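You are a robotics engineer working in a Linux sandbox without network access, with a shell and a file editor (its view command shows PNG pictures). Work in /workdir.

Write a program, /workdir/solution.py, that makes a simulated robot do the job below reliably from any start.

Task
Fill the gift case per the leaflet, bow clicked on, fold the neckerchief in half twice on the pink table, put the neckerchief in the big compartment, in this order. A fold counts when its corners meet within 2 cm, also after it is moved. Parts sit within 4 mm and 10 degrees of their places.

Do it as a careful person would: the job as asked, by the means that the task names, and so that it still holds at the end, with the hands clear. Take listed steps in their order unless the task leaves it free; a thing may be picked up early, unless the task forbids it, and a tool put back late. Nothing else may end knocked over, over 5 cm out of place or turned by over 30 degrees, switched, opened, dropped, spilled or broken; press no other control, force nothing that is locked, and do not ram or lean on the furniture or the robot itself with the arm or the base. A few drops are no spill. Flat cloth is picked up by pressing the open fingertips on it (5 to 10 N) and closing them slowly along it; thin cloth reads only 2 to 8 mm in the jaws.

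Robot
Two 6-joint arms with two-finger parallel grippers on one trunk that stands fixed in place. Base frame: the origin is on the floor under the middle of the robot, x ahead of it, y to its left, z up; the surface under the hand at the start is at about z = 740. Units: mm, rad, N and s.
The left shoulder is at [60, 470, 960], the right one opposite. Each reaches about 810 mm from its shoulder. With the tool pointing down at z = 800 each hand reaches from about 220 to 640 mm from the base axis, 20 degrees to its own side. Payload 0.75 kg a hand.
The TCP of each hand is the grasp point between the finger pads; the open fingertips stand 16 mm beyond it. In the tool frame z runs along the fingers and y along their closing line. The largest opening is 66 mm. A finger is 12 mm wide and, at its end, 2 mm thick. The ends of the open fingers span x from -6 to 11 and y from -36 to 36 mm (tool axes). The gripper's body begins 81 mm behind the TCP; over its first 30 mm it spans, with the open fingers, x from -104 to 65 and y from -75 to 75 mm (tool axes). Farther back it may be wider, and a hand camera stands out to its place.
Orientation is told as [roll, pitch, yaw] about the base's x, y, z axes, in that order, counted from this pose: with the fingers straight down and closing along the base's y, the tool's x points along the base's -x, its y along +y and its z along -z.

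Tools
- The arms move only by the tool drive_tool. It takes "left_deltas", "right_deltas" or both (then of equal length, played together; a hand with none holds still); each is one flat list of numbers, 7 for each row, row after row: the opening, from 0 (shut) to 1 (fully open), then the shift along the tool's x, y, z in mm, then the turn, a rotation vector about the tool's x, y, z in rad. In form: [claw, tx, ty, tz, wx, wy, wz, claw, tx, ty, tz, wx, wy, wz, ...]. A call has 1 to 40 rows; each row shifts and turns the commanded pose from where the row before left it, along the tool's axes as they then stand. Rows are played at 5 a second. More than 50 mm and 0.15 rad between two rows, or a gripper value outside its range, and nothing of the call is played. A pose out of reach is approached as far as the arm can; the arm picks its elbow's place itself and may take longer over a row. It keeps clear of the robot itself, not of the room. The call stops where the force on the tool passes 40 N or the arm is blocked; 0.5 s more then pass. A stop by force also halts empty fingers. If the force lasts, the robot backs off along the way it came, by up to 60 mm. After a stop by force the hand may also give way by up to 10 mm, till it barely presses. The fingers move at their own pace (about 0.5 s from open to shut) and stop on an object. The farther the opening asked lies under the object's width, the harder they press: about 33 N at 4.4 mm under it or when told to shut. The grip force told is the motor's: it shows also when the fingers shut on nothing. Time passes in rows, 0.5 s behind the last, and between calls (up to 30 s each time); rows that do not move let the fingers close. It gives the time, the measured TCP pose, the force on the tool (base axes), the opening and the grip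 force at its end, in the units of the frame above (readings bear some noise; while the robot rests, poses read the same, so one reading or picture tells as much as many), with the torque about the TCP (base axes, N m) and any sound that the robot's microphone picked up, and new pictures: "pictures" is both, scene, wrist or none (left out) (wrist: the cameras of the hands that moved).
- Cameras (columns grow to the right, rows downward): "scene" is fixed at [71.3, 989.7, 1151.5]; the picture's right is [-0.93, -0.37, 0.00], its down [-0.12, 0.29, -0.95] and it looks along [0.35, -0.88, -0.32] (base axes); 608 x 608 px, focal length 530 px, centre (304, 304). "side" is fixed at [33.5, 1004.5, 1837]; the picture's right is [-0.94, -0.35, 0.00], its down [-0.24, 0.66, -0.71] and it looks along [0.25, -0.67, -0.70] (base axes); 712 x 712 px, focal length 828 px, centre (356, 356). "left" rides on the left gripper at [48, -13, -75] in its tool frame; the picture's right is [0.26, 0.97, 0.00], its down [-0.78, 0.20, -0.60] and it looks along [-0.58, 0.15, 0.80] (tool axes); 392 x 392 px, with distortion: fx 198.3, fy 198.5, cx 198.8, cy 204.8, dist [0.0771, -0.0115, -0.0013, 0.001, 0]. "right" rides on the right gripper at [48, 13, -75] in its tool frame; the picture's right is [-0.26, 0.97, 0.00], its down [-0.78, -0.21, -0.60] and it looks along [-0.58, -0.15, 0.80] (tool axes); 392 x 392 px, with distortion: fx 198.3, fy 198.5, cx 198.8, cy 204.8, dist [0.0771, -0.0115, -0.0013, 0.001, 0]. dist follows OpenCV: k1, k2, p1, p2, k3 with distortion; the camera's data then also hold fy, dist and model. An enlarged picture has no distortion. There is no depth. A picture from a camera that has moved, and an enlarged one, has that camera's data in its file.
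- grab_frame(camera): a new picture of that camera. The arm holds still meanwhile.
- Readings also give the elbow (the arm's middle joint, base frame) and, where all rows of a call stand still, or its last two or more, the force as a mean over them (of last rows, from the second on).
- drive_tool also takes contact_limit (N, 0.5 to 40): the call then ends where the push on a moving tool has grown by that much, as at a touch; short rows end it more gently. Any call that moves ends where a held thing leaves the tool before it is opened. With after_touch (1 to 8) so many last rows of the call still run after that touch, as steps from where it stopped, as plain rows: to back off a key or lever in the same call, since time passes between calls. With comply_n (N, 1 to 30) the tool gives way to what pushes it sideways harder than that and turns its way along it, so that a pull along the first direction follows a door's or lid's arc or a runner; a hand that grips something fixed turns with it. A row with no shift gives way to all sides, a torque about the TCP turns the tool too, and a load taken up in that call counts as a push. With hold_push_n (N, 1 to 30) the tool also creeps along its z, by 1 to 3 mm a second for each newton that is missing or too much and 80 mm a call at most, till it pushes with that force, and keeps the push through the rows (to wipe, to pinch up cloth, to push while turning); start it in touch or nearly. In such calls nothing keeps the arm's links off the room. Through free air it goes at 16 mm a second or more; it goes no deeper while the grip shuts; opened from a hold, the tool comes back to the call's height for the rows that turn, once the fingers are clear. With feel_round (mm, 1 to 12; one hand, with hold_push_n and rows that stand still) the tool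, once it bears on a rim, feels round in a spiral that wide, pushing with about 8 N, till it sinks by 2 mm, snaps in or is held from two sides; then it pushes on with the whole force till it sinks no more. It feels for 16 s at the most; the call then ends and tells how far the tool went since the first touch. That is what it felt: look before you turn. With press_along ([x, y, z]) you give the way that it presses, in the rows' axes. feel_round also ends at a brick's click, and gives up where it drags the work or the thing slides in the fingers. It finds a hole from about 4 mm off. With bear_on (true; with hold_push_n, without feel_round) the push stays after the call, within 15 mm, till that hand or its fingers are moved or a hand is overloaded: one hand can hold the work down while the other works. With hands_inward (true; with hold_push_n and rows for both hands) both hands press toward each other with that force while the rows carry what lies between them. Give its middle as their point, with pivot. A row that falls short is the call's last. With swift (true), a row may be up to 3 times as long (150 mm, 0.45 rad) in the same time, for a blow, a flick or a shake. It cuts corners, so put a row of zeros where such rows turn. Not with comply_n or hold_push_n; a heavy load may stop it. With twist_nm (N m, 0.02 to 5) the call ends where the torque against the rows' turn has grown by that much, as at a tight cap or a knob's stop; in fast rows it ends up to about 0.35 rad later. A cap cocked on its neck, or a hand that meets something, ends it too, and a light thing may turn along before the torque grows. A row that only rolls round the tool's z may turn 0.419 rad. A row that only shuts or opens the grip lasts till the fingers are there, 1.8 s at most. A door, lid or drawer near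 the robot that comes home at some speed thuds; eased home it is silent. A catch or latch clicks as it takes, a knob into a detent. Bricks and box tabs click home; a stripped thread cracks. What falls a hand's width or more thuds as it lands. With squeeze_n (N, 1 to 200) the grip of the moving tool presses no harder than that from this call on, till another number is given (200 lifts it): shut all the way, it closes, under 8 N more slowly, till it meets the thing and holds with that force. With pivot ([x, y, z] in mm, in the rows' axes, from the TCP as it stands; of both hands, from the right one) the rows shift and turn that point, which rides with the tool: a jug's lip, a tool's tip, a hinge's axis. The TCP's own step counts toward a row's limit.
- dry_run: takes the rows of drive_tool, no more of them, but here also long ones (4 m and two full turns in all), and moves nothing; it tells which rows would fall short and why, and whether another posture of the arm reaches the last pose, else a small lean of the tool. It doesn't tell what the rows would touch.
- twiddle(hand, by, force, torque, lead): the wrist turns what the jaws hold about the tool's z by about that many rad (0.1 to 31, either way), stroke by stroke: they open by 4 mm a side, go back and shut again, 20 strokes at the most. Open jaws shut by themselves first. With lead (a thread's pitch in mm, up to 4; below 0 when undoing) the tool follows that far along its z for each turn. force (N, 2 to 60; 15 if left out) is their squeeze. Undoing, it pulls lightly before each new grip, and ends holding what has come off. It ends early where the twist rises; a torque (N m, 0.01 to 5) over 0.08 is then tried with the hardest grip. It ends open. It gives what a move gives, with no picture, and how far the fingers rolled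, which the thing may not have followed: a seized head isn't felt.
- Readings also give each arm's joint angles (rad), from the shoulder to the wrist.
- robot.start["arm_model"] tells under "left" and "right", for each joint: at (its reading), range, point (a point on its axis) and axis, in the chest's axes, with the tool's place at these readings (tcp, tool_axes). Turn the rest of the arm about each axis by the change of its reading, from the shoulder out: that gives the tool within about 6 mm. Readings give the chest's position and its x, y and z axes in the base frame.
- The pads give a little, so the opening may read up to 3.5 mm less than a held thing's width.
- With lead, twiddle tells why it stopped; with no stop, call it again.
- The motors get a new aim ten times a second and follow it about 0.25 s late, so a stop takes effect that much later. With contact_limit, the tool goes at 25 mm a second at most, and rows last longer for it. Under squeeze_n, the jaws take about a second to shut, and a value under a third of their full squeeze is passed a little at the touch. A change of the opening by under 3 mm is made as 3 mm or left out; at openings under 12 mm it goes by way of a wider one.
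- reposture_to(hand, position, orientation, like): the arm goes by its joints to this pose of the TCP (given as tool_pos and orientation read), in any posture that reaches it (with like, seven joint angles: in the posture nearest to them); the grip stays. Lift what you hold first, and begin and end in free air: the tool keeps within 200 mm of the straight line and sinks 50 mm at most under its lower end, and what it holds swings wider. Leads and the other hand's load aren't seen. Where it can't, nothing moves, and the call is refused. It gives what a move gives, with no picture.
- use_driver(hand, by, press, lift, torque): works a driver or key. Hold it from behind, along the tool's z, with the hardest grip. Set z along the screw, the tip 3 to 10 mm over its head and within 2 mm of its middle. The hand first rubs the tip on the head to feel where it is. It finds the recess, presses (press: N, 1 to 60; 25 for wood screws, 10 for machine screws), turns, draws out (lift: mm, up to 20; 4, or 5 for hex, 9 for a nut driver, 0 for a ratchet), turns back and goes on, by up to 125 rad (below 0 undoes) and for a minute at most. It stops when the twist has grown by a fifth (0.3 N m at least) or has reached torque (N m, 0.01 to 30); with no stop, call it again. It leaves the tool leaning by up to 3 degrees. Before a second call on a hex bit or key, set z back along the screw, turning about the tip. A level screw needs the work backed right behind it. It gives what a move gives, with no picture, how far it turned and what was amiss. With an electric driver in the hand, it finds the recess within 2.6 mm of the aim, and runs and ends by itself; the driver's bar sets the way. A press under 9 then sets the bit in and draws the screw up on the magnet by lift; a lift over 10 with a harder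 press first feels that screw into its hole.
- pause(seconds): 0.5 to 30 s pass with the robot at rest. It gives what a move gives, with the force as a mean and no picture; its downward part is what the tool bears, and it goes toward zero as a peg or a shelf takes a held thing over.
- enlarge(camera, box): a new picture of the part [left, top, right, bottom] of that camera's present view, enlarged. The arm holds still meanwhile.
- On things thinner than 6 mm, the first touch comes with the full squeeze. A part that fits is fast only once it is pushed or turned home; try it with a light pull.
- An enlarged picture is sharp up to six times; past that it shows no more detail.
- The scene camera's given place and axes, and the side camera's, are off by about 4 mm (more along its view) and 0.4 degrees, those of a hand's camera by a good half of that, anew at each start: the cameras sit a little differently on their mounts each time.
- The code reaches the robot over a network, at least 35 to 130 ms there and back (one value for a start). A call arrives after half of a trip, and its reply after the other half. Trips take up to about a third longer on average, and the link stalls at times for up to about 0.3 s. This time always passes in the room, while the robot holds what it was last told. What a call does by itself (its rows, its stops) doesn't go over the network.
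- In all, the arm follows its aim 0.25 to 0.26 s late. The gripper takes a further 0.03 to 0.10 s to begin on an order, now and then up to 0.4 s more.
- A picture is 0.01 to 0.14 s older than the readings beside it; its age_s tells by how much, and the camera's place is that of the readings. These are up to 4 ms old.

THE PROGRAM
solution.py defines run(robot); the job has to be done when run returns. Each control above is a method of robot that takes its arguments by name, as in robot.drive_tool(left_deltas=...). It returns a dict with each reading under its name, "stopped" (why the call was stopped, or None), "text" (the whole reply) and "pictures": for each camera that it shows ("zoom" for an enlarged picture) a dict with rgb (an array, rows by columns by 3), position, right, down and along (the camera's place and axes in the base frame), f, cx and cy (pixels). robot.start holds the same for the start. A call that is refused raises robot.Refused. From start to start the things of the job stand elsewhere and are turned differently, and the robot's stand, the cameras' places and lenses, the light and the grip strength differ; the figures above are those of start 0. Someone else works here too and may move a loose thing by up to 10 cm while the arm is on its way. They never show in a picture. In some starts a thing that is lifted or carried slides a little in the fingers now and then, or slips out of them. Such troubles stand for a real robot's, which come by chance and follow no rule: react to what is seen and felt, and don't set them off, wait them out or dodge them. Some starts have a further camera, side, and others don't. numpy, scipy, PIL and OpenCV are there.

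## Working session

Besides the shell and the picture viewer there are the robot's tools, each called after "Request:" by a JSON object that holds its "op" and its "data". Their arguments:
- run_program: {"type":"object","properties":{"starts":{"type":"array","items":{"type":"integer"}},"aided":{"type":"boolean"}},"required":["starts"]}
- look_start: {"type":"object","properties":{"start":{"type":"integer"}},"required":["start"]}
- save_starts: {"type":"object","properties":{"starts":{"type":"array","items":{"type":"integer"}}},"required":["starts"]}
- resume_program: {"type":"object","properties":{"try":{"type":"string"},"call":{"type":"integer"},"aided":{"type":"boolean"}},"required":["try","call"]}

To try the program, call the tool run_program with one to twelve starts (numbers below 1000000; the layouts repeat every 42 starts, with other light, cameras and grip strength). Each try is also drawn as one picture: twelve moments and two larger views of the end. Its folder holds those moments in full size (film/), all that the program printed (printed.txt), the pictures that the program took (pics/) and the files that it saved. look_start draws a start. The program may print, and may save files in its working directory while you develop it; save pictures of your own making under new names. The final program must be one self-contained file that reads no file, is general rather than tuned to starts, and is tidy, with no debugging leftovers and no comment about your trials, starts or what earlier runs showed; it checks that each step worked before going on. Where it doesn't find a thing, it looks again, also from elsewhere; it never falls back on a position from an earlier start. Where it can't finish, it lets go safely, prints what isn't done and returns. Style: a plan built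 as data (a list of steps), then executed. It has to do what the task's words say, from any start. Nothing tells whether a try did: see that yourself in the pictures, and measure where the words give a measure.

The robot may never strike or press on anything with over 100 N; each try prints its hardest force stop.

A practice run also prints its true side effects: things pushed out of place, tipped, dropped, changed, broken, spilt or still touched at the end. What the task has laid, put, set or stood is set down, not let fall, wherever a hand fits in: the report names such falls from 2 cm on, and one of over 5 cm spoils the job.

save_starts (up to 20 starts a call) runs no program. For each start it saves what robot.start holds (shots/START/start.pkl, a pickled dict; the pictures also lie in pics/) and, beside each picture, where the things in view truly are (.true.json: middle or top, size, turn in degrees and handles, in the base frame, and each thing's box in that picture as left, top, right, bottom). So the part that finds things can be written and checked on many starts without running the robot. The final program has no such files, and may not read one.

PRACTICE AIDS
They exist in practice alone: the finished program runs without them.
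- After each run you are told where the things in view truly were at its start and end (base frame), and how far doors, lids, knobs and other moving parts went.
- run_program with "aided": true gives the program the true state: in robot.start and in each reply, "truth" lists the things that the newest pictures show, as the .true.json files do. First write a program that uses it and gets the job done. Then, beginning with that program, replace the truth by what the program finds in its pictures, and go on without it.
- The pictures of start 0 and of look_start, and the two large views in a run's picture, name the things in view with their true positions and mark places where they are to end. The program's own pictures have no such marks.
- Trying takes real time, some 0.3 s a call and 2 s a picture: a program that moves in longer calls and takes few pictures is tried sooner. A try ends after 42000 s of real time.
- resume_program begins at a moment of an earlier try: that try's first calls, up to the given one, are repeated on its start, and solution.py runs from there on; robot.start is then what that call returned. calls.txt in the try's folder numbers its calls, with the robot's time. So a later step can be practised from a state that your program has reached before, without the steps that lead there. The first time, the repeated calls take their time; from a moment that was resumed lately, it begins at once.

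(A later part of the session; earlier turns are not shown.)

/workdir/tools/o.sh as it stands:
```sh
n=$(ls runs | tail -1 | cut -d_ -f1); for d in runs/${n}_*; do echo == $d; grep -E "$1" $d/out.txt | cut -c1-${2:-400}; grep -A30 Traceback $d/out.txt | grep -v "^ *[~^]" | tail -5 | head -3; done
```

Request:
{"op": "run_program", "data": {"starts": [1,3,7,11,22,23], "aided": true}}

```text
start 1: the program ran to its end; ended at 77 s after 40 calls; force stops 0; side effects: none; picture: runs/052_start1/film.png
truly, at the start (base frame, mm): long divider middle [415.0, 202.0, 765.0], turned 0.0 degrees; short divider middle [285.0, 333.0, 765.0], turned -90.0 degrees; short divider middle [285.0, 297.0, 765.0], turned -90.0 degrees; short divider middle [285.0, 261.0, 765.0], turned -90.0 degrees; greeting card middle [285.0, 369.0, 767.0], turned 0.0 degrees; soap box middle [642.0, 387.0, 779.0], turned -51.0 degrees; rose water bottle middle [327.0, 462.0, 785.0], turned -22.0 degrees; amber oil bottle middle [364.0, 338.0, 785.0], turned 147.0 degrees; incense box middle [543.0, 365.0, 779.0], turned -153.0 degrees; red bow middle [650.0, 154.0, 752.0], turned 178.0 degrees; neckerchief middle [415.0, -256.0, 740.0], its own corners [[257.0, -75.0, 740.0], [234.0, -414.0, 740.0], [573.0, -437.0, 740.0], [596.0, -98.0, 740.0]], 100% lying open; pink table top [580.0, -70.0, 740.0], turned -90.0 degrees; big compartment top [447.0, 45.0, 746.0], turned -90.0 degrees; gift case middle [415.0, 45.0, 765.0], turned -90.0 degrees
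truly, at the end (base frame, mm): long divider middle [415.0, 202.0, 765.0], turned 0.0 degrees; short divider middle [285.0, 333.0, 765.0], turned -90.0 degrees; short divider middle [285.0, 297.0, 765.0], turned -90.0 degrees; short divider middle [285.0, 261.0, 765.0], turned -90.0 degrees; greeting card middle [285.0, 369.0, 767.0], turned 0.0 degrees; soap box middle [642.0, 387.0, 779.0], turned -51.0 degrees; rose water bottle middle [327.0, 462.0, 785.0], turned -22.0 degrees; amber oil bottle middle [364.0, 338.0, 785.0], turned 147.0 degrees; incense box middle [543.0, 365.0, 779.0], turned -153.0 degrees; red bow middle [650.0, 154.0, 752.0], turned 178.0 degrees; neckerchief middle [415.0, -256.0, 740.0], its own corners [[257.0, -75.0, 740.0], [234.0, -414.0, 740.0], [573.0, -437.0, 740.0], [596.0, -98.0, 740.0]], 100% lying open; pink table top [580.0, -70.0, 740.0], turned -90.0 degrees; big compartment top [428.0, 66.0, 746.0], turned -90.0 degrees; gift case middle [396.0, 66.0, 765.0], turned -90.0 degrees

start 3: the program ran to its end; ended at 83 s after 41 calls; force stops 0; side effects: none; picture: runs/052_start3/film.png
truly, at the start (base frame, mm): long divider middle [468.0, 384.0, 759.0], turned -105.0 degrees; short divider middle [285.0, 333.0, 765.0], turned -90.0 degrees; short divider middle [285.0, 297.0, 765.0], turned -90.0 degrees; short divider middle [285.0, 261.0, 765.0], turned -90.0 degrees; greeting card middle [285.0, 369.0, 767.0], turned 0.0 degrees; soap box middle [658.0, 245.0, 779.0], turned 167.0 degrees; rose water bottle middle [659.0, 353.0, 785.0], turned -116.0 degrees; amber oil bottle middle [554.0, 239.0, 785.0], turned -101.0 degrees; incense box middle [275.0, 497.0, 779.0], turned 113.0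 degrees; red bow middle [359.0, 325.0, 752.0], turned -66.0 degrees; neckerchief middle [482.0, -276.0, 740.0], its own corners [[321.0, -97.0, 740.0], [303.0, -437.0, 740.0], [643.0, -455.0, 740.0], [661.0, -115.0, 740.0]], 100% lying open; pink table top [580.0, -70.0, 740.0], turned -90.0 degrees; big compartment top [447.0, 45.0, 746.0], turned -90.0 degrees; gift case middle [415.0, 45.0, 765.0], turned -90.0 degrees
truly, at the end (base frame, mm): long divider middle [468.0, 384.0, 759.0], turned -105.0 degrees; short divider middle [285.0, 333.0, 765.0], turned -90.0 degrees; short divider middle [285.0, 297.0, 765.0], turned -90.0 degrees; short divider middle [285.0, 261.0, 765.0], turned -90.0 degrees; greeting card middle [285.0, 369.0, 767.0], turned 0.0 degrees; soap box middle [658.0, 245.0, 779.0], turned 167.0 degrees; rose water bottle middle [659.0, 353.0, 785.0], turned -116.0 degrees; amber oil bottle middle [554.0, 239.0, 785.0], turned -101.0 degrees; incense box middle [275.0, 497.0, 779.0], turned 113.0 degrees; red bow middle [359.0, 325.0, 752.0], turned -66.0 degrees; neckerchief middle [482.0, -276.0, 740.0], its own corners [[321.0, -97.0, 740.0], [303.0, -437.0, 740.0], [643.0, -455.0, 740.0], [661.0, -115.0, 740.0]], 100% lying open; pink table top [580.0, -70.0, 740.0], turned -90.0 degrees; big compartment top [428.0, 64.0, 746.0], turned -90.0 degrees; gift case middle [397.0, 64.0, 765.0], turned -90.0 degrees

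start 7: the program ran to its end; ended at 75 s after 40 calls; force stops 0; side effects: none; picture: runs/052_start7/film.png
truly, at the start (base frame, mm): long divider middle [415.0, 202.0, 765.0], turned 0.0 degrees; short divider middle [285.0, 333.0, 765.0], turned -90.0 degrees; short divider middle [285.0, 297.0, 765.0], turned -90.0 degrees; short divider middle [285.0, 261.0, 765.0], turned -90.0 degrees; greeting card middle [285.0, 369.0, 767.0], turned 0.0 degrees; soap box middle [471.0, 279.0, 779.0], turned 174.0 degrees; rose water bottle middle [379.0, 380.0, 785.0], turned -135.0 degrees; amber oil bottle middle [669.0, 220.0, 785.0], turned -114.0 degrees; incense box middle [470.0, 474.0, 779.0], turned -65.0 degrees; red bow middle [510.0, 358.0, 752.0], turned -21.0 degrees; neckerchief middle [431.0, -298.0, 740.0], its own corners [[276.0, -114.0, 740.0], [247.0, -453.0, 740.0], [586.0, -482.0, 740.0], [615.0, -143.0, 740.0]], 100% lying open; pink table top [580.0, -70.0, 740.0], turned -90.0 degrees; big compartment top [447.0, 45.0, 746.0], turned -90.0 degrees; gift case middle [415.0, 45.0, 765.0], turned -90.0 degrees
truly, at the end (base frame, mm): long divider middle [415.0, 202.0, 765.0], turned 0.0 degrees; short divider middle [285.0, 333.0, 765.0], turned -90.0 degrees; short divider middle [285.0, 297.0, 765.0], turned -90.0 degrees; short divider middle [285.0, 261.0, 765.0], turned -90.0 degrees; greeting card middle [285.0, 369.0, 767.0], turned 0.0 degrees; soap box middle [471.0, 279.0, 779.0], turned 174.0 degrees; rose water bottle middle [379.0, 380.0, 785.0], turned -135.0 degrees; amber oil bottle middle [669.0, 220.0, 785.0], turned -114.0 degrees; incense box middle [470.0, 474.0, 779.0], turned -65.0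 degrees; red bow middle [510.0, 358.0, 752.0], turned -21.0 degrees; neckerchief middle [431.0, -298.0, 740.0], its own corners [[276.0, -114.0, 740.0], [247.0, -453.0, 740.0], [586.0, -482.0, 740.0], [615.0, -143.0, 740.0]], 100% lying open; pink table top [580.0, -70.0, 740.0], turned -90.0 degrees; big compartment top [427.0, 66.0, 746.0], turned -90.0 degrees; gift case middle [395.0, 66.0, 765.0], turned -90.0 degrees

start 11: the program ran to its end; ended at 73 s after 40 calls; force stops 0; side effects: none; picture: runs/052_start11/film.png
truly, at the start (base frame, mm): long divider middle [415.0, 202.0, 765.0], turned 0.0 degrees; short divider middle [285.0, 333.0, 765.0], turned -90.0 degrees; short divider middle [285.0, 297.0, 765.0], turned -90.0 degrees; short divider middle [285.0, 261.0, 765.0], turned -90.0 degrees; greeting card middle [285.0, 369.0, 767.0], turned 0.0 degrees; soap box middle [551.0, 257.0, 779.0], turned 176.0 degrees; rose water bottle middle [300.0, 423.0, 785.0], turned -16.0 degrees; amber oil bottle middle [443.0, 290.0, 785.0], turned -166.0 degrees; incense box middle [514.0, 453.0, 779.0], turned 153.0 degrees; red bow middle [519.0, 362.0, 752.0], turned -11.0 degrees; neckerchief middle [414.0, -343.0, 740.0], its own corners [[303.0, -130.0, 740.0], [201.0, -454.0, 740.0], [525.0, -556.0, 740.0], [627.0, -232.0, 740.0]], 100% lying open; pink table top [580.0, -70.0, 740.0], turned -90.0 degrees; big compartment top [447.0, 45.0, 746.0], turned -90.0 degrees; gift case middle [415.0, 45.0, 765.0], turned -90.0 degrees; gift case leaflet middle [750.0, 93.0, 873.0], turned -73.0 degrees
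truly, at the end (base frame, mm): long divider middle [415.0, 202.0, 765.0], turned 0.0 degrees; short divider middle [285.0, 333.0, 765.0], turned -90.0 degrees; short divider middle [285.0, 297.0, 765.0], turned -90.0 degrees; short divider middle [285.0, 261.0, 765.0], turned -90.0 degrees; greeting card middle [285.0, 369.0, 767.0], turned 0.0 degrees; soap box middle [551.0, 257.0, 779.0], turned 176.0 degrees; rose water bottle middle [300.0, 423.0, 785.0], turned -16.0 degrees; amber oil bottle middle [443.0, 290.0, 785.0], turned -166.0 degrees; incense box middle [514.0, 453.0, 779.0], turned 153.0 degrees; red bow middle [519.0, 362.0, 752.0], turned -11.0 degrees; neckerchief middle [414.0, -343.0, 740.0], its own corners [[303.0, -130.0, 740.0], [201.0, -454.0, 740.0], [525.0, -556.0, 740.0], [627.0, -232.0, 740.0]], 100% lying open; pink table top [580.0, -70.0, 740.0], turned -90.0 degrees; big compartment top [426.0, 66.0, 746.0], turned -90.0 degrees; gift case middle [394.0, 66.0, 765.0], turned -90.0 degrees

start 22: the program ran to its end; ended at 76 s after 40 calls; force stops 0; side effects: none; picture: runs/052_start22/film.png
truly, at the start (base frame, mm): long divider middle [415.0, 202.0, 765.0], turned 0.0 degrees; short divider middle [285.0, 333.0, 765.0], turned -90.0 degrees; short divider middle [285.0, 297.0, 765.0], turned -90.0 degrees; short divider middle [285.0, 261.0, 765.0], turned -90.0 degrees; greeting card middle [285.0, 369.0, 767.0], turned 0.0 degrees; soap box middle [602.0, 103.0, 779.0], turned 173.0 degrees; rose water bottle middle [471.0, 330.0, 785.0], turned -171.0 degrees; amber oil bottle middle [723.0, 257.0, 785.0], turned 48.0 degrees; incense box middle [383.0, 275.0, 779.0], turned -15.0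 degrees; red bow middle [586.0, 363.0, 752.0], turned -71.0 degrees; neckerchief middle [386.0, -344.0, 740.0], its own corners [[219.0, -171.0, 740.0], [213.0, -511.0, 740.0], [553.0, -517.0, 740.0], [559.0, -177.0, 740.0]], 100% lying open; pink table top [580.0, -70.0, 740.0], turned -90.0 degrees; big compartment top [447.0, 45.0, 746.0], turned -90.0 degrees; gift case middle [415.0, 45.0, 765.0], turned -90.0 degrees
truly, at the end (base frame, mm): long divider middle [415.0, 202.0, 765.0], turned 0.0 degrees; short divider middle [285.0, 333.0, 765.0], turned -90.0 degrees; short divider middle [285.0, 297.0, 765.0], turned -90.0 degrees; short divider middle [285.0, 261.0, 765.0], turned -90.0 degrees; greeting card middle [285.0, 369.0, 767.0], turned 0.0 degrees; soap box middle [602.0, 103.0, 779.0], turned 173.0 degrees; rose water bottle middle [471.0, 330.0, 785.0], turned -171.0 degrees; amber oil bottle middle [723.0, 257.0, 785.0], turned 48.0 degrees; incense box middle [383.0, 275.0, 779.0], turned -15.0 degrees; red bow middle [586.0, 363.0, 752.0], turned -71.0 degrees; neckerchief middle [386.0, -344.0, 740.0], its own corners [[219.0, -171.0, 740.0], [213.0, -511.0, 740.0], [553.0, -517.0, 740.0], [559.0, -177.0, 740.0]], 100% lying open; pink table top [580.0, -70.0, 740.0], turned -90.0 degrees; big compartment top [428.0, 63.0, 746.0], turned -90.0 degrees; gift case middle [396.0, 63.0, 765.0], turned -90.0 degrees

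start 23: the program ran to its end; ended at 74 s after 40 calls; force stops 0; side effects: none; picture: runs/052_start23/film.png
truly, at the start (base frame, mm): long divider middle [415.0, 202.0, 765.0], turned 0.0 degrees; short divider middle [285.0, 333.0, 765.0], turned -90.0 degrees; short divider middle [285.0, 297.0, 765.0], turned -90.0 degrees; short divider middle [285.0, 261.0, 765.0], turned -90.0 degrees; greeting card middle [285.0, 369.0, 767.0], turned 0.0 degrees; soap box middle [519.0, 256.0, 779.0], turned 65.0 degrees; rose water bottle middle [562.0, 458.0, 785.0], turned 149.0 degrees; amber oil bottle middle [474.0, 414.0, 785.0], turned -39.0 degrees; incense box middle [657.0, 367.0, 779.0], turned -83.0 degrees; red bow middle [612.0, 234.0, 752.0], turned -30.0 degrees; neckerchief middle [404.0, -264.0, 740.0], its own corners [[224.0, -104.0, 740.0], [244.0, -444.0, 740.0], [584.0, -424.0, 740.0], [564.0, -84.0, 740.0]], 100% lying open; pink table top [580.0, -70.0, 740.0], turned -90.0 degrees; big compartment top [447.0, 45.0, 746.0], turned -90.0 degrees; gift case middle [415.0, 45.0, 765.0], turned -90.0 degrees
truly, at the end (base frame, mm): long divider middle [415.0, 202.0, 765.0], turned 0.0 degrees; short divider middle [285.0, 333.0, 765.0], turned -90.0 degrees; short divider middle [285.0, 297.0, 765.0], turned -90.0 degrees; short divider middle [285.0, 261.0, 765.0], turned -90.0 degrees; greeting card middle [285.0, 369.0, 767.0], turned 0.0 degrees; soap box middle [519.0, 256.0, 779.0], turned 65.0 degrees; rose water bottle middle [562.0, 458.0, 785.0], turned 149.0 degrees; amber oil bottle middle [474.0, 414.0, 785.0], turned -39.0 degrees; incense box middle [657.0, 367.0, 779.0], turned -83.0 degrees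; red bow middle [612.0, 234.0, 752.0], turned -30.0 degrees; neckerchief middle [404.0, -264.0, 740.0], its own corners [[224.0, -104.0, 740.0], [244.0, -444.0, 740.0], [584.0, -424.0, 740.0], [564.0, -84.0, 740.0]], 100% lying open; pink table top [580.0, -70.0, 740.0], turned -90.0 degrees; big compartment top [428.0, 66.0, 746.0], turned -90.0 degrees; gift case middle [397.0, 66.0, 765.0], turned -90.0 degrees
```

```bash
cd /workdir && sh tools/o.sh 'TEST.*0\.0|END|HELD2|INCASE|TROUBLE|over2' 100
```

```text
== runs/052_start1
  File "solution.py", line 1520, in draw_case_near
    note("PULLED", inv(case) @ world.case.pose()[:, 3], true_misfit(card, PLAN[-1][2][1]))  # DEV
IndexError: tuple index out of range
== runs/052_start11
  File "solution.py", line 1520, in draw_case_near
    note("PULLED", inv(case) @ world.case.pose()[:, 3], true_misfit(card, PLAN[-1][2][1]))  # DEV
IndexError: tuple index out of range
== runs/052_start22
  File "solution.py", line 1520, in draw_case_near
    note("PULLED", inv(case) @ world.case.pose()[:, 3], true_misfit(card, PLAN[-1][2][1]))  # DEV
IndexError: tuple index out of range
== runs/052_start23
  File "solution.py", line 1520, in draw_case_near
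    note("PULLED", inv(case) @ world.case.pose()[:, 3], true_misfit(card, PLAN[-1][2][1]))  # DEV
IndexError: tuple index out of range
== runs/052_start3
  File "solution.py", line 1520, in draw_case_near
    note("PULLED", inv(case) @ world.case.pose()[:, 3], true_misfit(card, PLAN[-1][2][1]))  # DEV
IndexError: tuple index out of range
== runs/052_start7
  File "solution.py", line 1520, in draw_case_near
    note("PULLED", inv(case) @ world.case.pose()[:, 3], true_misfit(card, PLAN[-1][2][1]))  # DEV
IndexError: tuple index out of range
```

```bash
cd /workdir; ls; wc -l src/*; cat tools/b.sh; cat tools/o.sh; cat tmp/cloth.py
```

```text
exp
pics
runs
shots
solution.py
src
start0
tmp
tools
   214 src/dev.py
   114 src/s1_geometry.py
   152 src/s2_shapes.py
   125 src/s3_belief.py
   324 src/s4_vision.py
   135 src/s5_arm.py
   124 src/s6_world.py
   101 src/s7_routes.py
   146 src/s8_parts.py
   299 src/s9_assembly.py
    97 src/sa_sight.py
   135 src/sb_cloth.py
   140 src/sc_folding.py
    42 src/sz_plan.py
  2148 total
# build dev solution with a main from stdin
rm -rf tmp/var; mkdir tmp/var; cat src/s*.py src/dev.py > solution.py; cat >> solution.py; echo 'run = devrun(main)' >> solution.py; python3 -c "exec(open('solution.py').read())"
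n=$(ls runs | tail -1 | cut -d_ -f1); for d in runs/${n}_*; do echo == $d; grep -E "$1" $d/out.txt | cut -c1-${2:-400}; grep -A30 Traceback $d/out.txt | grep -v "^ *[~^]" | tail -5 | head -3; done
def main(robot):
    DEV.update(draw=False, checkpoints=True)
    all_steps(robot, 12)
```

```bash
cd /workdir; cat src/sb_cloth.py src/sc_folding.py
```

```text
# ---------------------------------------------------------------------------------------------
# Sliding, pinching and carrying the cloth
# ---------------------------------------------------------------------------------------------

def on_top(pose, height=0.0):
    """The tool pose with its lowest fingertip at that height."""
    return raised(pose, height - apply(pose, FINGER_POINTS)[:, 2].min())


def press_on(arm, pose, force, thickness):
    arm.settle(raised(pose, 6), 1.5)
    arm.move(raised(pose, thickness - 1.2), step=3)
    arm.push(-force * UP)
    arm.tool.feel_height(arm.tip(), (on_top(arm.pose(), TABLE_Z + thickness) - arm.pose())[2, 3])
    note("touch", arm.side, (arm.pose() - pose)[:3, 3], turn_of(inv(pose) @ arm.pose()) * 1e3, arm.force)  # DEV


def slide(world, goal, spot=(0, 0, 0)):
    """Moves the cloth over the table, with the open fingertips pressed on a spot of it."""
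    arm, cloth = world.arms["right"], world.cloth
    start, hands = cloth.pose(), [on_top(hand_at(spot, yaw)) for yaw in spins(8)]
    hand = min(hands, key=lambda hand: sum(strain(arm, pose @ hand, 30) for pose in [start] + between(start, goal, 6)))
    make_way(world, arm)
    arm.grip = FULL_OPENING
    travel(world, arm, raised(start @ hand, 50))
    press_on(arm, start @ hand, 2, 0.7)
    arm.push(-2 * UP, [pose @ hand for pose in line(start, goal, 6, 0.04)])
    arm.move(within_reach(arm, raised(arm.pose(), 60)), step=12)
    cloth.put(None, goal, on_table(6, 0.08))


def lay_ready(world, goal, point):
    """Slides the cloth till a point of it, given in half lengths and widths, lies at the goal."""
    cloth = world.cloth
    for _ in range(5):
        look_at_cloth(world, world.arms["right"])
        offset = frame(cloth.shape.high * (*point, 0))
        miss = inv(goal) @ cloth.pose() @ offset
        note("STAGE", miss[:2, 3], np.degrees(turn_of(miss)[2]))  # DEV
        if norm(miss[:2, 3]) < 10 and abs(turn_of(miss)[2]) < 0.08:
            return
        slide(world, goal @ inv(offset) @ yawed(-0.12 * turn_of(miss)[2]))  # it turns less than the hand
    raise Trouble("the neckerchief does not come to lie right")


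def lean_into_reach(arm, pose):
    """The pose, leaned about its fingertips away from the shoulder as little as it takes."""
    tip = apply(pose, FINGERTIP)
    axis = unit(np.cross(tip - SHOULDERS[arm.side], UP))
    for lean in np.arange(0, 0.9, 0.01):
        leaned = frame(tip, axis * lean) @ frame(-tip) @ pose
        if arm.reaches(leaned, 0.07):
            return leaned
    raise Trouble("out of reach")


def carry(goals, step=10.0, learn=0.0):
    """Takes the hands to their goals together, the fingertips in straight lines."""
    for _ in range(3):
        count, paths = max(len(line(arm.pose(), goal, step)) for arm, goal in goals.items()), {}
        for arm, goal in goals.items():
            tips = between(arm.pose() @ frame(FINGERTIP), goal @ frame(FINGERTIP), count)
            paths[arm] = [arm.tool.readings_at(lean_into_reach(arm, tip @ frame(-FINGERTIP))) for tip in tips]
        try:
            return drive(paths, {}, learn)
        except Slipped:
            note("CARRY STOP", [arm.tool.opening for arm in goals])  # DEV
            continue
    raise Trouble("the cloth keeps slipping")


class Pinch:
    """A hold on an edge of the cloth, at a frame whose x points inwards.  The hand is given in that frame."""
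    OUTSIDE, FORCE = 7, 12

    def __init__(self, arm, edge, hand, opening, layers, creep=0.5):
        self.arm, self.edge, self.hand, self.opening, self.layers, self.creep = arm, edge, hand, opening, layers, creep

    def spot(self, opening=0.0):
        """Where the middle between the fingers is while they close."""
        return self.edge @ frame((self.opening / 2 - self.OUTSIDE + self.creep * (self.opening - opening) / 2, 0, 0))

    def stroke(self, opening):
        """The hand tilts as it closes, so that the outer finger stays on the table and sweeps up all layers."""
        opening = max(opening, 8)
        tilt = min((1 + 0.5 * self.layers - 0.7 * opening / self.opening) / opening, 0.17)
        return on_top(self.spot(opening) @ frame(turn=(0, -tilt, 0)) @ self.hand, TABLE_Z + 0.2)

    def above(self, height):
        return raised(self.spot(self.opening) @ self.hand, height)


def holding(arm):
    return arm.tool.opening > 0.5 and not arm.grip


def gather(pinches):
    """Closes the fingers slowly along the table."""
    for _ in range(4):
        count, paths, grips = int(max(pinch.arm.tool.opening for pinch in pinches) / 3) + 1, {}, {}
        for pinch in pinches:
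            arm = pinch.arm
            openings = np.r_[np.linspace(arm.tool.opening, 0, count + 1)[1:], 0]
            grips[arm] = openings * (openings > 9)
            paths[arm] = [arm.bent(arm.tool.readings_at(pinch.stroke(gap)), -pinch.FORCE * UP) for gap in openings]
        try:
            return drive(paths, grips, squeeze_n=200)
        except Slipped:
            for arm in paths:
                arm.grip = arm.tool.opening * (arm.tool.opening > 9)


def pick_up(pinches):
    """Pinches the cloth and lifts it a little."""
    for pinch in pinches:
        pinch.arm.grip = pinch.opening
        pinch.arm.move(pinch.above(28), step=15)
        press_on(pinch.arm, pinch.stroke(pinch.opening), pinch.FORCE, 0.2)
    gather(pinches)
    carry({pinch.arm: raised(pinch.spot() @ pinch.hand, 16) for pinch in pinches}, 5)
    for pinch in pinches:
        if not pinch.arm.in_step:
            pinch.arm.resync()
    note("TEST", [pinch.arm.side[0] for pinch in pinches], [pinch.arm.tool.opening for pinch in pinches])  # DEV


def release(arms, opening):
    """Lets the pleats go without spreading them, and draws the fingers off along their length."""
    for arm in arms:
        arm.grip = opening
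    play({arm: [[opening / FULL_OPENING] + [0] * 6] * 2 for arm in arms})
    for length, step in ((25, 3), (85, 15)):
        carry({arm: arm.pose() @ frame((0, 0, -length)) for arm in arms}, step)


# ---------------------------------------------------------------------------------------------
# Folding the cloth and putting it away
# ---------------------------------------------------------------------------------------------

class Fold:
    """Both hands take the near edge, so far in from its ends, and lay it on the far edge."""

    def __init__(self, layers, opening, insets):
        self.layers, self.opening, self.insets = layers, opening, insets


def edge_hand(arm, lean):
    """In the cloth's frame: the hand that closes along x, with its camera on the left, leaning to its own side."""
    return on_top(hand_at((0, 0, 0), -QUARTER, arm.sign * lean))


def edge_pinches(fold, corners):
    """The least leaning pinches at the two corners that are in reach and keep the hands apart."""
    pinches = {}
    for arm in sorted(corners, key=lambda arm: arm.sign):
        edge = corners[arm] @ frame((0, -arm.sign * fold.insets[arm.side], 0))
        for lean in np.arange(0, 0.9, 0.02):
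            pinch = Pinch(arm, edge, edge_hand(arm, lean), fold.opening, fold.layers)
            others = [apply(other.above(0), ARM_POINTS[5]) for other in pinches.values()]
            if arm.reaches(pinch.above(30), 0.1) and all(
                    ARM_SHAPES[5].distances(apply(inv(pinch.above(height)), points)).min() > 14
                    for points in others for height in (0, 25)):
                pinches[arm] = pinch
                break
        else:
            raise Trouble("the neckerchief is out of reach")
    return pinches


def take_near_edge(world, fold):
    """Pinches both ends of the near edge; a hand that misses measures its corner anew."""
    cloth = world.cloth
    corners = {arm: cloth.pose() @ frame(cloth.shape.high * (-1, arm.sign, 0)) for arm in world.arms.values()}
    empty = list(edge_pinches(fold, corners))
    for _ in range(4):
        pinches = edge_pinches(fold, corners)
        for arm in empty:
            arm.grip = fold.opening
            travel(world, arm, lean_into_reach(arm, frame((0, 30 * min(arm.sign, 0), 0)) @ pinches[arm].above(50)))
            corners[arm] = find_corner(world, arm, corners[arm], (-1, arm.sign))
            near(world, "CORNER " + arm.side, corners[arm])  # DEV
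        pinches = edge_pinches(fold, corners)
        pick_up([pinches[arm] for arm in empty])
        held(world, "HELD", cloth.pose(), empty)  # DEV
        empty = [arm for arm in pinches if not holding(arm)]
        if not empty:
            return pinches
    raise Trouble("the fingers get no hold of the neckerchief")


class Hem:
    """The edge that both hands hold.  Its way is told from the place where it is to land."""

    def __init__(self, fold, pinches):
        right, left = (pinch.spot() for pinch in pinches.values())
        self.fold, self.place, self.half = fold, between(left, right, 2)[0], norm((left - right)[:3, 3]) / 2
        self.hands = {arm: frame((0, arm.sign * (self.half + 1), 0)) @ pinch.hand for arm, pinch in pinches.items()}

    def go(self, x, y, z, step=10.0, learn=0.0):
        carry({arm: self.place @ frame((x, y, z)) @ hand for arm, hand in self.hands.items()}, step, learn)
        if not all(map(holding, self.hands)):
            raise Trouble("the neckerchief has slipped out")

    def aim(self, world, behind):
        """Measures the far corners, which creep along while the cloth is lifted."""
        ends = {arm: frame((0, arm.sign * (self.half + self.fold.insets[arm.side]), 0)) for arm in self.hands}
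        right, left = (find_corner(world, arm, self.place @ end, (1, arm.sign), behind) for arm, end in ends.items())
        turn = np.clip(heading((inv(right) @ left)[:, 3]) - QUARTER, -0.2, 0.2)
        self.place = right @ yawed(turn) @ frame((0, self.half + self.fold.insets["right"] - 6, 0))
        near(world, "SEEN left", left), near(world, "SEEN right", right)  # DEV


def lay_over(world, hem):
    """Lifts the hem high, so that the far edge creeps into reach, and lays it on that."""
    aside = np.clip(apply(inv(hem.place), world.case.pose()[:3, 3] + (20, -166, 0))[1] - hem.half, -40, 40)
    for height in (50, 120, 210):
        hem.go(0, aside * (height > 50), height)
    shot(world, "up")  # DEV
    hem.place = hem.place @ frame((130, aside, 0))
    hem.aim(world, 60)
    hem.go(-110, 0, 150)
    hem.go(-60, 0, 100, 8, 0.7)
    hem.aim(world, 25)
    hem.go(-24, 0, 54, 8, 0.7)
    hem.go(-9, 0, 24, 6, 0.7)
    checkpoint(world, "over%d" % hem.fold.layers, hem)  # DEV
    hem.go(-6, 0, 2.5 + 1.2 * hem.fold.layers)
    held(world, "LAND", hem.place, hem.hands)  # DEV
    release(hem.hands, 7)
    result(world, "END", hem.place @ frame((0, -hem.half - hem.fold.insets["right"], 0)))  # DEV


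def fold_cloth(world, fold):
    cloth = world.cloth
    if cloth.layers == fold.layers:
        lay_ready(world, frame((286, min(world.case.pose()[1, 3] - 211, -145), TABLE_Z), (0, 0, 0.22)), (-1, 1))
        hem = Hem(fold, take_near_edge(world, fold))
        lay_over(world, hem)
        cloth.layers *= 2
        cloth.put(None, hem.place @ frame((-80, 0, 0), (0, 0, QUARTER * (fold.layers == 1))), np.zeros(6))
    look_at_cloth(world, world.arms["right"])
    shares = 2 * cloth.shape.high[:2] / (340 / fold.layers, 170)
    if shares.min() < 0.65 or shares.max() > 1.15:
        raise Trouble("it has not come out as a fold in half")
    checkpoint(world, "fold%d" % fold.layers)  # DEV


def swing_round(world):
    """Draws the far end of the strip round, so that it can be turned without meeting the case."""
    slide(world, frame((430, min(world.case.pose()[1, 3] - 336, -270), TABLE_Z)), (120, -15, 0))


def stow_cloth(world):
    """Takes the packet by its last crease and draws it over the wall, so low that it stays flat."""
    cloth, middle = world.cloth, world.case.pose() @ frame((32, 0, 0), (0, 0, -QUARTER))
    hand = on_top(hand_at((0, 0, 0), QUARTER))
    arm = world.arms["right" if middle[1, 3] < 140 else "left"]
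    lay_ready(world, middle @ frame((157, 0, 0)), (-1, 0))
    result(world, "FLAT", cloth.pose())  # DEV
    checkpoint(world, "ready")  # DEV
    pinch = Pinch(arm, cloth.pose() @ frame((-cloth.shape.high[0], 0, 0)), hand, 38, 3, 0.7)
    make_way(world, arm)
    arm.grip = pinch.opening
    travel(world, arm, pinch.above(60))
    pick_up([pinch])
    for x, z in ((135, 62), (75, 58), (20, 45), (-58, 16)):
        if not holding(arm):
            raise Trouble("the fingers have no hold of the neckerchief")
        carry({arm: middle @ frame((x, 0, z)) @ hand}, 8)
        note("GAP", filled(world, arm))  # DEV
    release([arm], 16)
    cloth.put(None, middle, np.zeros(6))
    result(world, "INCASE", middle)  # DEV
```

```bash
cd /workdir; cat src/sz_plan.py src/dev.py
```

```text
# ---------------------------------------------------------------------------------------------
# The plan
# ---------------------------------------------------------------------------------------------

CELL_X = -108.25
INTO_SLOTS = [(0, 0, 34), (0, 0, 21)]
ALONG_DIVIDER = [(-3, 0, 41), (-3, 0, 35), (1.4, 0, 33.5), (1.4, 0, 26), (0, 0, 21)]
INTO_CELL = [(0, 0, 42), (0, 0, 10)]
PLAN = [
    ("look round", survey, ()),
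    ("draw the case near", draw_case_near, ()),
    ("long divider", fit_part, (LONG, Place((-79, 0, FLOOR + 19), QUARTER, INTO_SLOTS, (1.5, 2.5)))),
    *[("short divider", fit_part, (SHORT, Place((CELL_X, y, FLOOR + 19), 0, ALONG_DIVIDER, (0, 1.3))))
      for y in (-50, 0, 50)],
    ("incense box", fit_part, (INCENSE, Place((CELL_X, -75.5, FLOOR + 39), 0, INTO_CELL))),
    ("soap box", fit_part, (SOAP, Place((CELL_X, 75.5, FLOOR + 39), 0, INTO_CELL))),
    ("amber oil bottle", fit_part, (AMBER, Place((CELL_X, -25, FLOOR + 45), 0, INTO_CELL))),
    ("rose water bottle", fit_part, (ROSE, Place((CELL_X, 25, FLOOR + 45), 0, INTO_CELL))),
    ("greeting card", fit_part,
     (GREETING, Place((PIN_X, CLIP_Y, RIM + 23), QUARTER, [(0, 0, 16), (0, 0, 5)], (1.5, 0)))),
    ("bow", fit_part, (RIBBON, Place((PIN_X, 0, RIM + 12), 0, [(0, 0, 11), (0, 0, 2)], (1.5, 1.5), clicks=True))),
    ("first fold", fold_cloth, (Fold(1, 34, {"left": 21, "right": 17}),)),
    ("swing the neckerchief round", swing_round, ()),
    ("second fold", fold_cloth, (Fold(2, 38, {"left": 21, "right": 24}),)),
    ("neckerchief into the big compartment", stow_cloth, ()),
]
TRIES = 6


def carry_out(world, name, action, arguments):
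    """Repeats a step till its own checks pass; tells whether they did."""
    for _ in range(TRIES):
        try:
            let_go(world)
            action(world, *arguments)
            return True
        except (Trouble, world.robot.Refused) as trouble:
            print(f"{name}: {trouble}")
            note("TROUBLE", trouble)  # DEV
    return False


import contextlib, pickle, time, os, traceback
np.set_printoptions(precision=2, suppress=True, linewidth=200)
DEV = dict(n=0, t=0.0, moves=[], draw=True, dir='.', last=None)


def note(*words):
    print('%.0f' % DEV['t'], *[('%.2f' % w if isinstance(w, (float, np.floating)) else w.round(1) if isinstance(w, np.ndarray) and w.dtype.kind == 'f' else w) for w in words])


def record(reply):
    DEV['t'] = reply['time_s']
    if reply['stopped'] or 'short' in reply['text'] or 'measured one' in reply['text']:
        note('STOP', [l[:40] + l[40:].split('as the arm can')[-1][:90] for l in reply['text'].split('\n') if 'stopped in' in l or 'reach' in l])


def trace(view, node, outline, share):
    if not DEV['draw']:
        return
    if not hasattr(view, 'im'):
        DEV['n'] += 1
        view.id = DEV['n']
        view.im = np.clip(view.rgb[..., ::-1], 0, 255).astype(np.uint8).copy()
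        view.k = 0
    if len(outline) >= 12:
        view.pose = view.camera.pose()
        off, q = outline.match(2)
        for u, g in zip(outline.pixels, q):
            cv2.circle(view.im, tuple(np.round(u * 16).astype(int)), 6, (0, 255, 0) if g > 0.25 else (255, 255, 0), -1, cv2.LINE_AA, 4)
        view.k += 1
        cv2.putText(view.im, '%s %.2f' % (node.name, share), (3, 14 + 12 * view.k), 0, 0.4, (255, 255, 255), 1)
    cv2.imwrite('%s/v%03d_%s.jpg' % (DEV['dir'], view.id, view.camera.name), view.im, [1, 92])


class Recorder:
    def __init__(self, robot):
        self.robot, self.start, self.Refused, self.log, self.truth = robot, robot.start, robot.Refused, [('start', {}, robot.start)], {}

    def __getattr__(self, name):
        def call(**k):
            r = getattr(self.robot, name)(**k)
            self.log.append((name, k, r))
            if r.get('truth'):
                new = {t['name'] for t in r['truth']}
                same = DEV.get('truth_t') == DEV['t']
                DEV['truth'] = r['truth'] + [t for t in DEV.get('truth') or [] if t['name'] not in new or (same and t['centre'] not in [u.get('centre') for u in r['truth']] if 'centre' in t else False)]
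                DEV['truth_t'] = DEV['t']
            return r
        return call


def devrun(main):
    def go(robot):
        rec = Recorder(robot)
        with contextlib.redirect_stdout(open('out.txt', 'w', buffering=1)):
            try:
                t = time.time()
                main(rec)
            except Exception:
                print(traceback.format_exc())
            finally:
                print('real', time.time() - t, 'cpu', time.process_time())
                pickle.dump(DEV['moves'], open('moves.pkl', 'wb'))
                pickle.dump([(n, k, {a: ({c: {d: e for d, e in p.items() if d != 'rgb'} for c, p in b.items()} if a == 'pictures' else b) for a, b in r.items()}) for n, k, r in rec.log], open('log.pkl', 'wb'))
    return go


def compare(world, names=None):
    tr = DEV.get('truth') or []
    c = [t for t in tr if t['name'] == 'gift case']
    if not c:
        return
    M = frame((*c[0]['centre'][:2], 740), (0, 0, np.radians(c[0]['yaw'] + 90))) @ inv(world.case.pose())
    out = []
    for p in world.things:
        T = M @ p.pose()
        ts = [t for t in tr if t['name'] == p.name]
        if names and (p.name not in names or p is not next(x for x in world.parts if x.name == p.name and not x.place)):
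            continue
        if ts:
            t = min(ts, key=lambda t: norm(T[:3, 3] - t['centre']))
            n = 360 / getattr(getattr(p, 'kind', None), 'symmetry', 4)
            out.append('%s %s %.0f' % (p.name[:5], (T[:3, 3] - t['centre']).round(1), 0 if n < 20 else (np.degrees(heading(T[:, 0])) - t.get('yaw', 0) + 45) % 90 - 45))
        else:
            out.append('%s @%s %.0f' % (p.name[:7], T[:3, 3].round(), np.degrees(heading(T[:, 0]))))
    note('ERR', '; '.join(out), 'MISSING', [p.name for p in world.parts if p not in world.things])


def true_misfit(part, place):
    tr = DEV.get('truth') or []
    c = [t for t in tr if t['name'] == 'gift case']
    ts = [t for t in tr if t['name'] == part.name]
    if not c or not ts:
        return None
    M = inv(frame((*c[0]['centre'][:2], 740), (0, 0, np.radians(c[0]['yaw'] + 90))))
    t = min(ts, key=lambda t: norm(apply(M, t['centre']) - place.local[:3, 3]))
    return '%s yaw %s tilt %s case %s %s' % ((apply(M, t['centre']) - place.local[:3, 3]).round(1), t['yaw'], t.get('tilt'), c[0]['centre'][:2], c[0]['yaw'])


def all_steps(robot, first=0, last=99):
    world = DEV['world'] = World(robot)
    for name, f, a in PLAN[:2] + PLAN[max(first, 2):last]:
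        note('STEP', name)
        if not carry_out(world, name, f, a):
            return note('FAILED', name)


def variant():
    for k in range(99):
        try:
            os.mkdir('/workdir/tmp/var/%d' % k)
            note('VARIANT', k)
            return k
        except FileExistsError:
            pass


def true(world):
    """true corners in the belief's frame (tied by the case)"""
    for cam in world.fixed_cameras[::-1] + ['right', 'left']:
        tr = world.robot.grab_frame(camera=cam).get('truth') if world.robot.start.get('truth') else None
        t = [t for t in tr or [] if t['name'] == 'neckerchief']
        if t:
            c = DEV['corners'] = np.array(t[0]['own_corners'], float); DEV['top'] = int(t[0]['top_z'] - 740), t[0].get('lies_open')
            if world.cloth.layers == 1 and c[:, 2].max() < 742:
                DEV['M'] = world.cloth.pose() @ inv(frame((*c.mean(0)[:2], 740), (0, 0, heading(c[2] - c[1] + c[3] - c[0]))))
            return apply(DEV.get('M', np.eye(4)), c)


def ints(a):
    return str(np.round(a).astype(int).tolist()).replace(' ', '')


def near(world, tag, F):
    c = true(world)
    if c is not None:
        d = apply(inv(F), c); note(tag, ints(d[norm(d, axis=1) < 60]))


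def filled(world, arm):
    K = world.case.pose(); r = Room(world, arm, world.things)
    r.solids += [(CASE, inv(K))] + [(a[0].shape, inv(K @ a[1].local)) for _, _, a in PLAN if len(a) == 2 and isinstance(a[0], Kind)]
    return int(r.arm_gap(arm.pose()))


def held(world, tag, F, arms):
    c = true(world)
    if c is not None:
        ds = [apply(inv(F), c) - apply(inv(F), a.tip()) for a in arms]
        note(tag + str(world.cloth.layers), *[ints(d[norm(d, axis=1) < 70]) for d in ds], *[filled(world, a) for a in arms])


def shot(world, tag, pts=None):
    if DEV.get('shots') is not False and world.robot.start.get('truth'):
        if pts is None:
            m = true(world); pts = np.r_[m + 40, m - 40, [world.cloth.pose()[:3, 3] + (0, 120, 0)]]
        v = world.picture('scene', pts); DEV['k'] = DEV.get('k', 0) + 1
        if v:
            cv2.imwrite('c%02d_%s%d.jpg' % (DEV['k'], tag, world.cloth.layers), np.clip(v.rgb[..., ::-1], 0, 255).astype(np.uint8))


def result(world, tag, F):
    c = true(world)
    if c is not None:
        pairs = [(0, 3), (1, 2)] if world.cloth.layers == 1 else list(itertools.combinations(range(4), 2))
        d = np.array([c[i] - c[j] for i, j in pairs])
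        note(tag + str(world.cloth.layers), 'gap %d xy %d' % (round(norm(d, axis=1).max()), round(norm(d[:, :2], axis=1).max())), ints(apply(inv(F), c)), *DEV['top'])
        shot(world, tag)


def checkpoint(world, tag, extra=None):
    import sys, types
    if not DEV.get('checkpoints'):
        return
    m = sys.modules[__name__] = types.ModuleType(__name__); m.__dict__.update(globals())

    class P(pickle.Pickler):
        def persistent_id(self, o):
            return 'robot' if o is world.robot else known.get(id(o))
    known = constants(); known = {id(v): k for k, v in known.items()}
    P(open('cp_%s.pkl' % tag, 'wb')).dump((world, extra, {k: DEV[k] for k in ('M', 't') if k in DEV}))
    note('CHECKPOINT', tag, len(world.robot.log) - 1)


def constants():
    c = {k: v for k, v in globals().items() if isinstance(v, (Shape, Kind))}
    c.update({'plan%d_%d' % (i, j): a for i, step in enumerate(PLAN) for j, a in enumerate(step[2])})
    return c


def restore(robot, tags):
    """finds the checkpoint whose joints match robot.start"""
    import sys, types, glob
    m = sys.modules[__name__] = types.ModuleType(__name__); m.__dict__.update(globals()); known = constants()

    class U(pickle.Unpickler):
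        def persistent_load(self, k):
            return robot if k == 'robot' else known[k]
    for f in sorted(glob.glob('/workdir/runs/%s.pkl' % tags)):
        world, extra, dev = U(open(f, 'rb')).load()
        if all(norm(a.tool.joints - joints_for(s, frame(robot.start[s + '_tool_pos'], Rotation.from_euler('xyz', robot.start[s + '_orientation']).as_rotvec()) @ TOOL_DOWN)) < 0.004 for s, a in world.arms.items()):
            DEV.update(dev); note('RESTORED', f.split('/')[-2:])
            return world, extra
    raise Trouble('no checkpoint')


def draw_silhouette(views, grid, mask, free):
    ims = [np.uint8(np.clip(sample(v.rgb, v.project(grid))[..., ::-1], 0, 255)) * v.shows(v.project(grid))[..., None] for v in views]
    ims = [cv2.resize(i, None, fx=2, fy=2) for i in ims]
    for i in ims:
        cv2.drawContours(i, cv2.findContours(cv2.resize(np.uint8(mask), None, fx=2, fy=2), cv2.RETR_LIST, cv2.CHAIN_APPROX_NONE)[0], -1, (0, 255, 0), 1)
    DEV['k'] = DEV.get('k', 0) + 1
    cv2.imwrite('s%02d.jpg' % DEV['k'], np.hstack([i[110:-110, 110:-110][::-1] for i in ims]))
```

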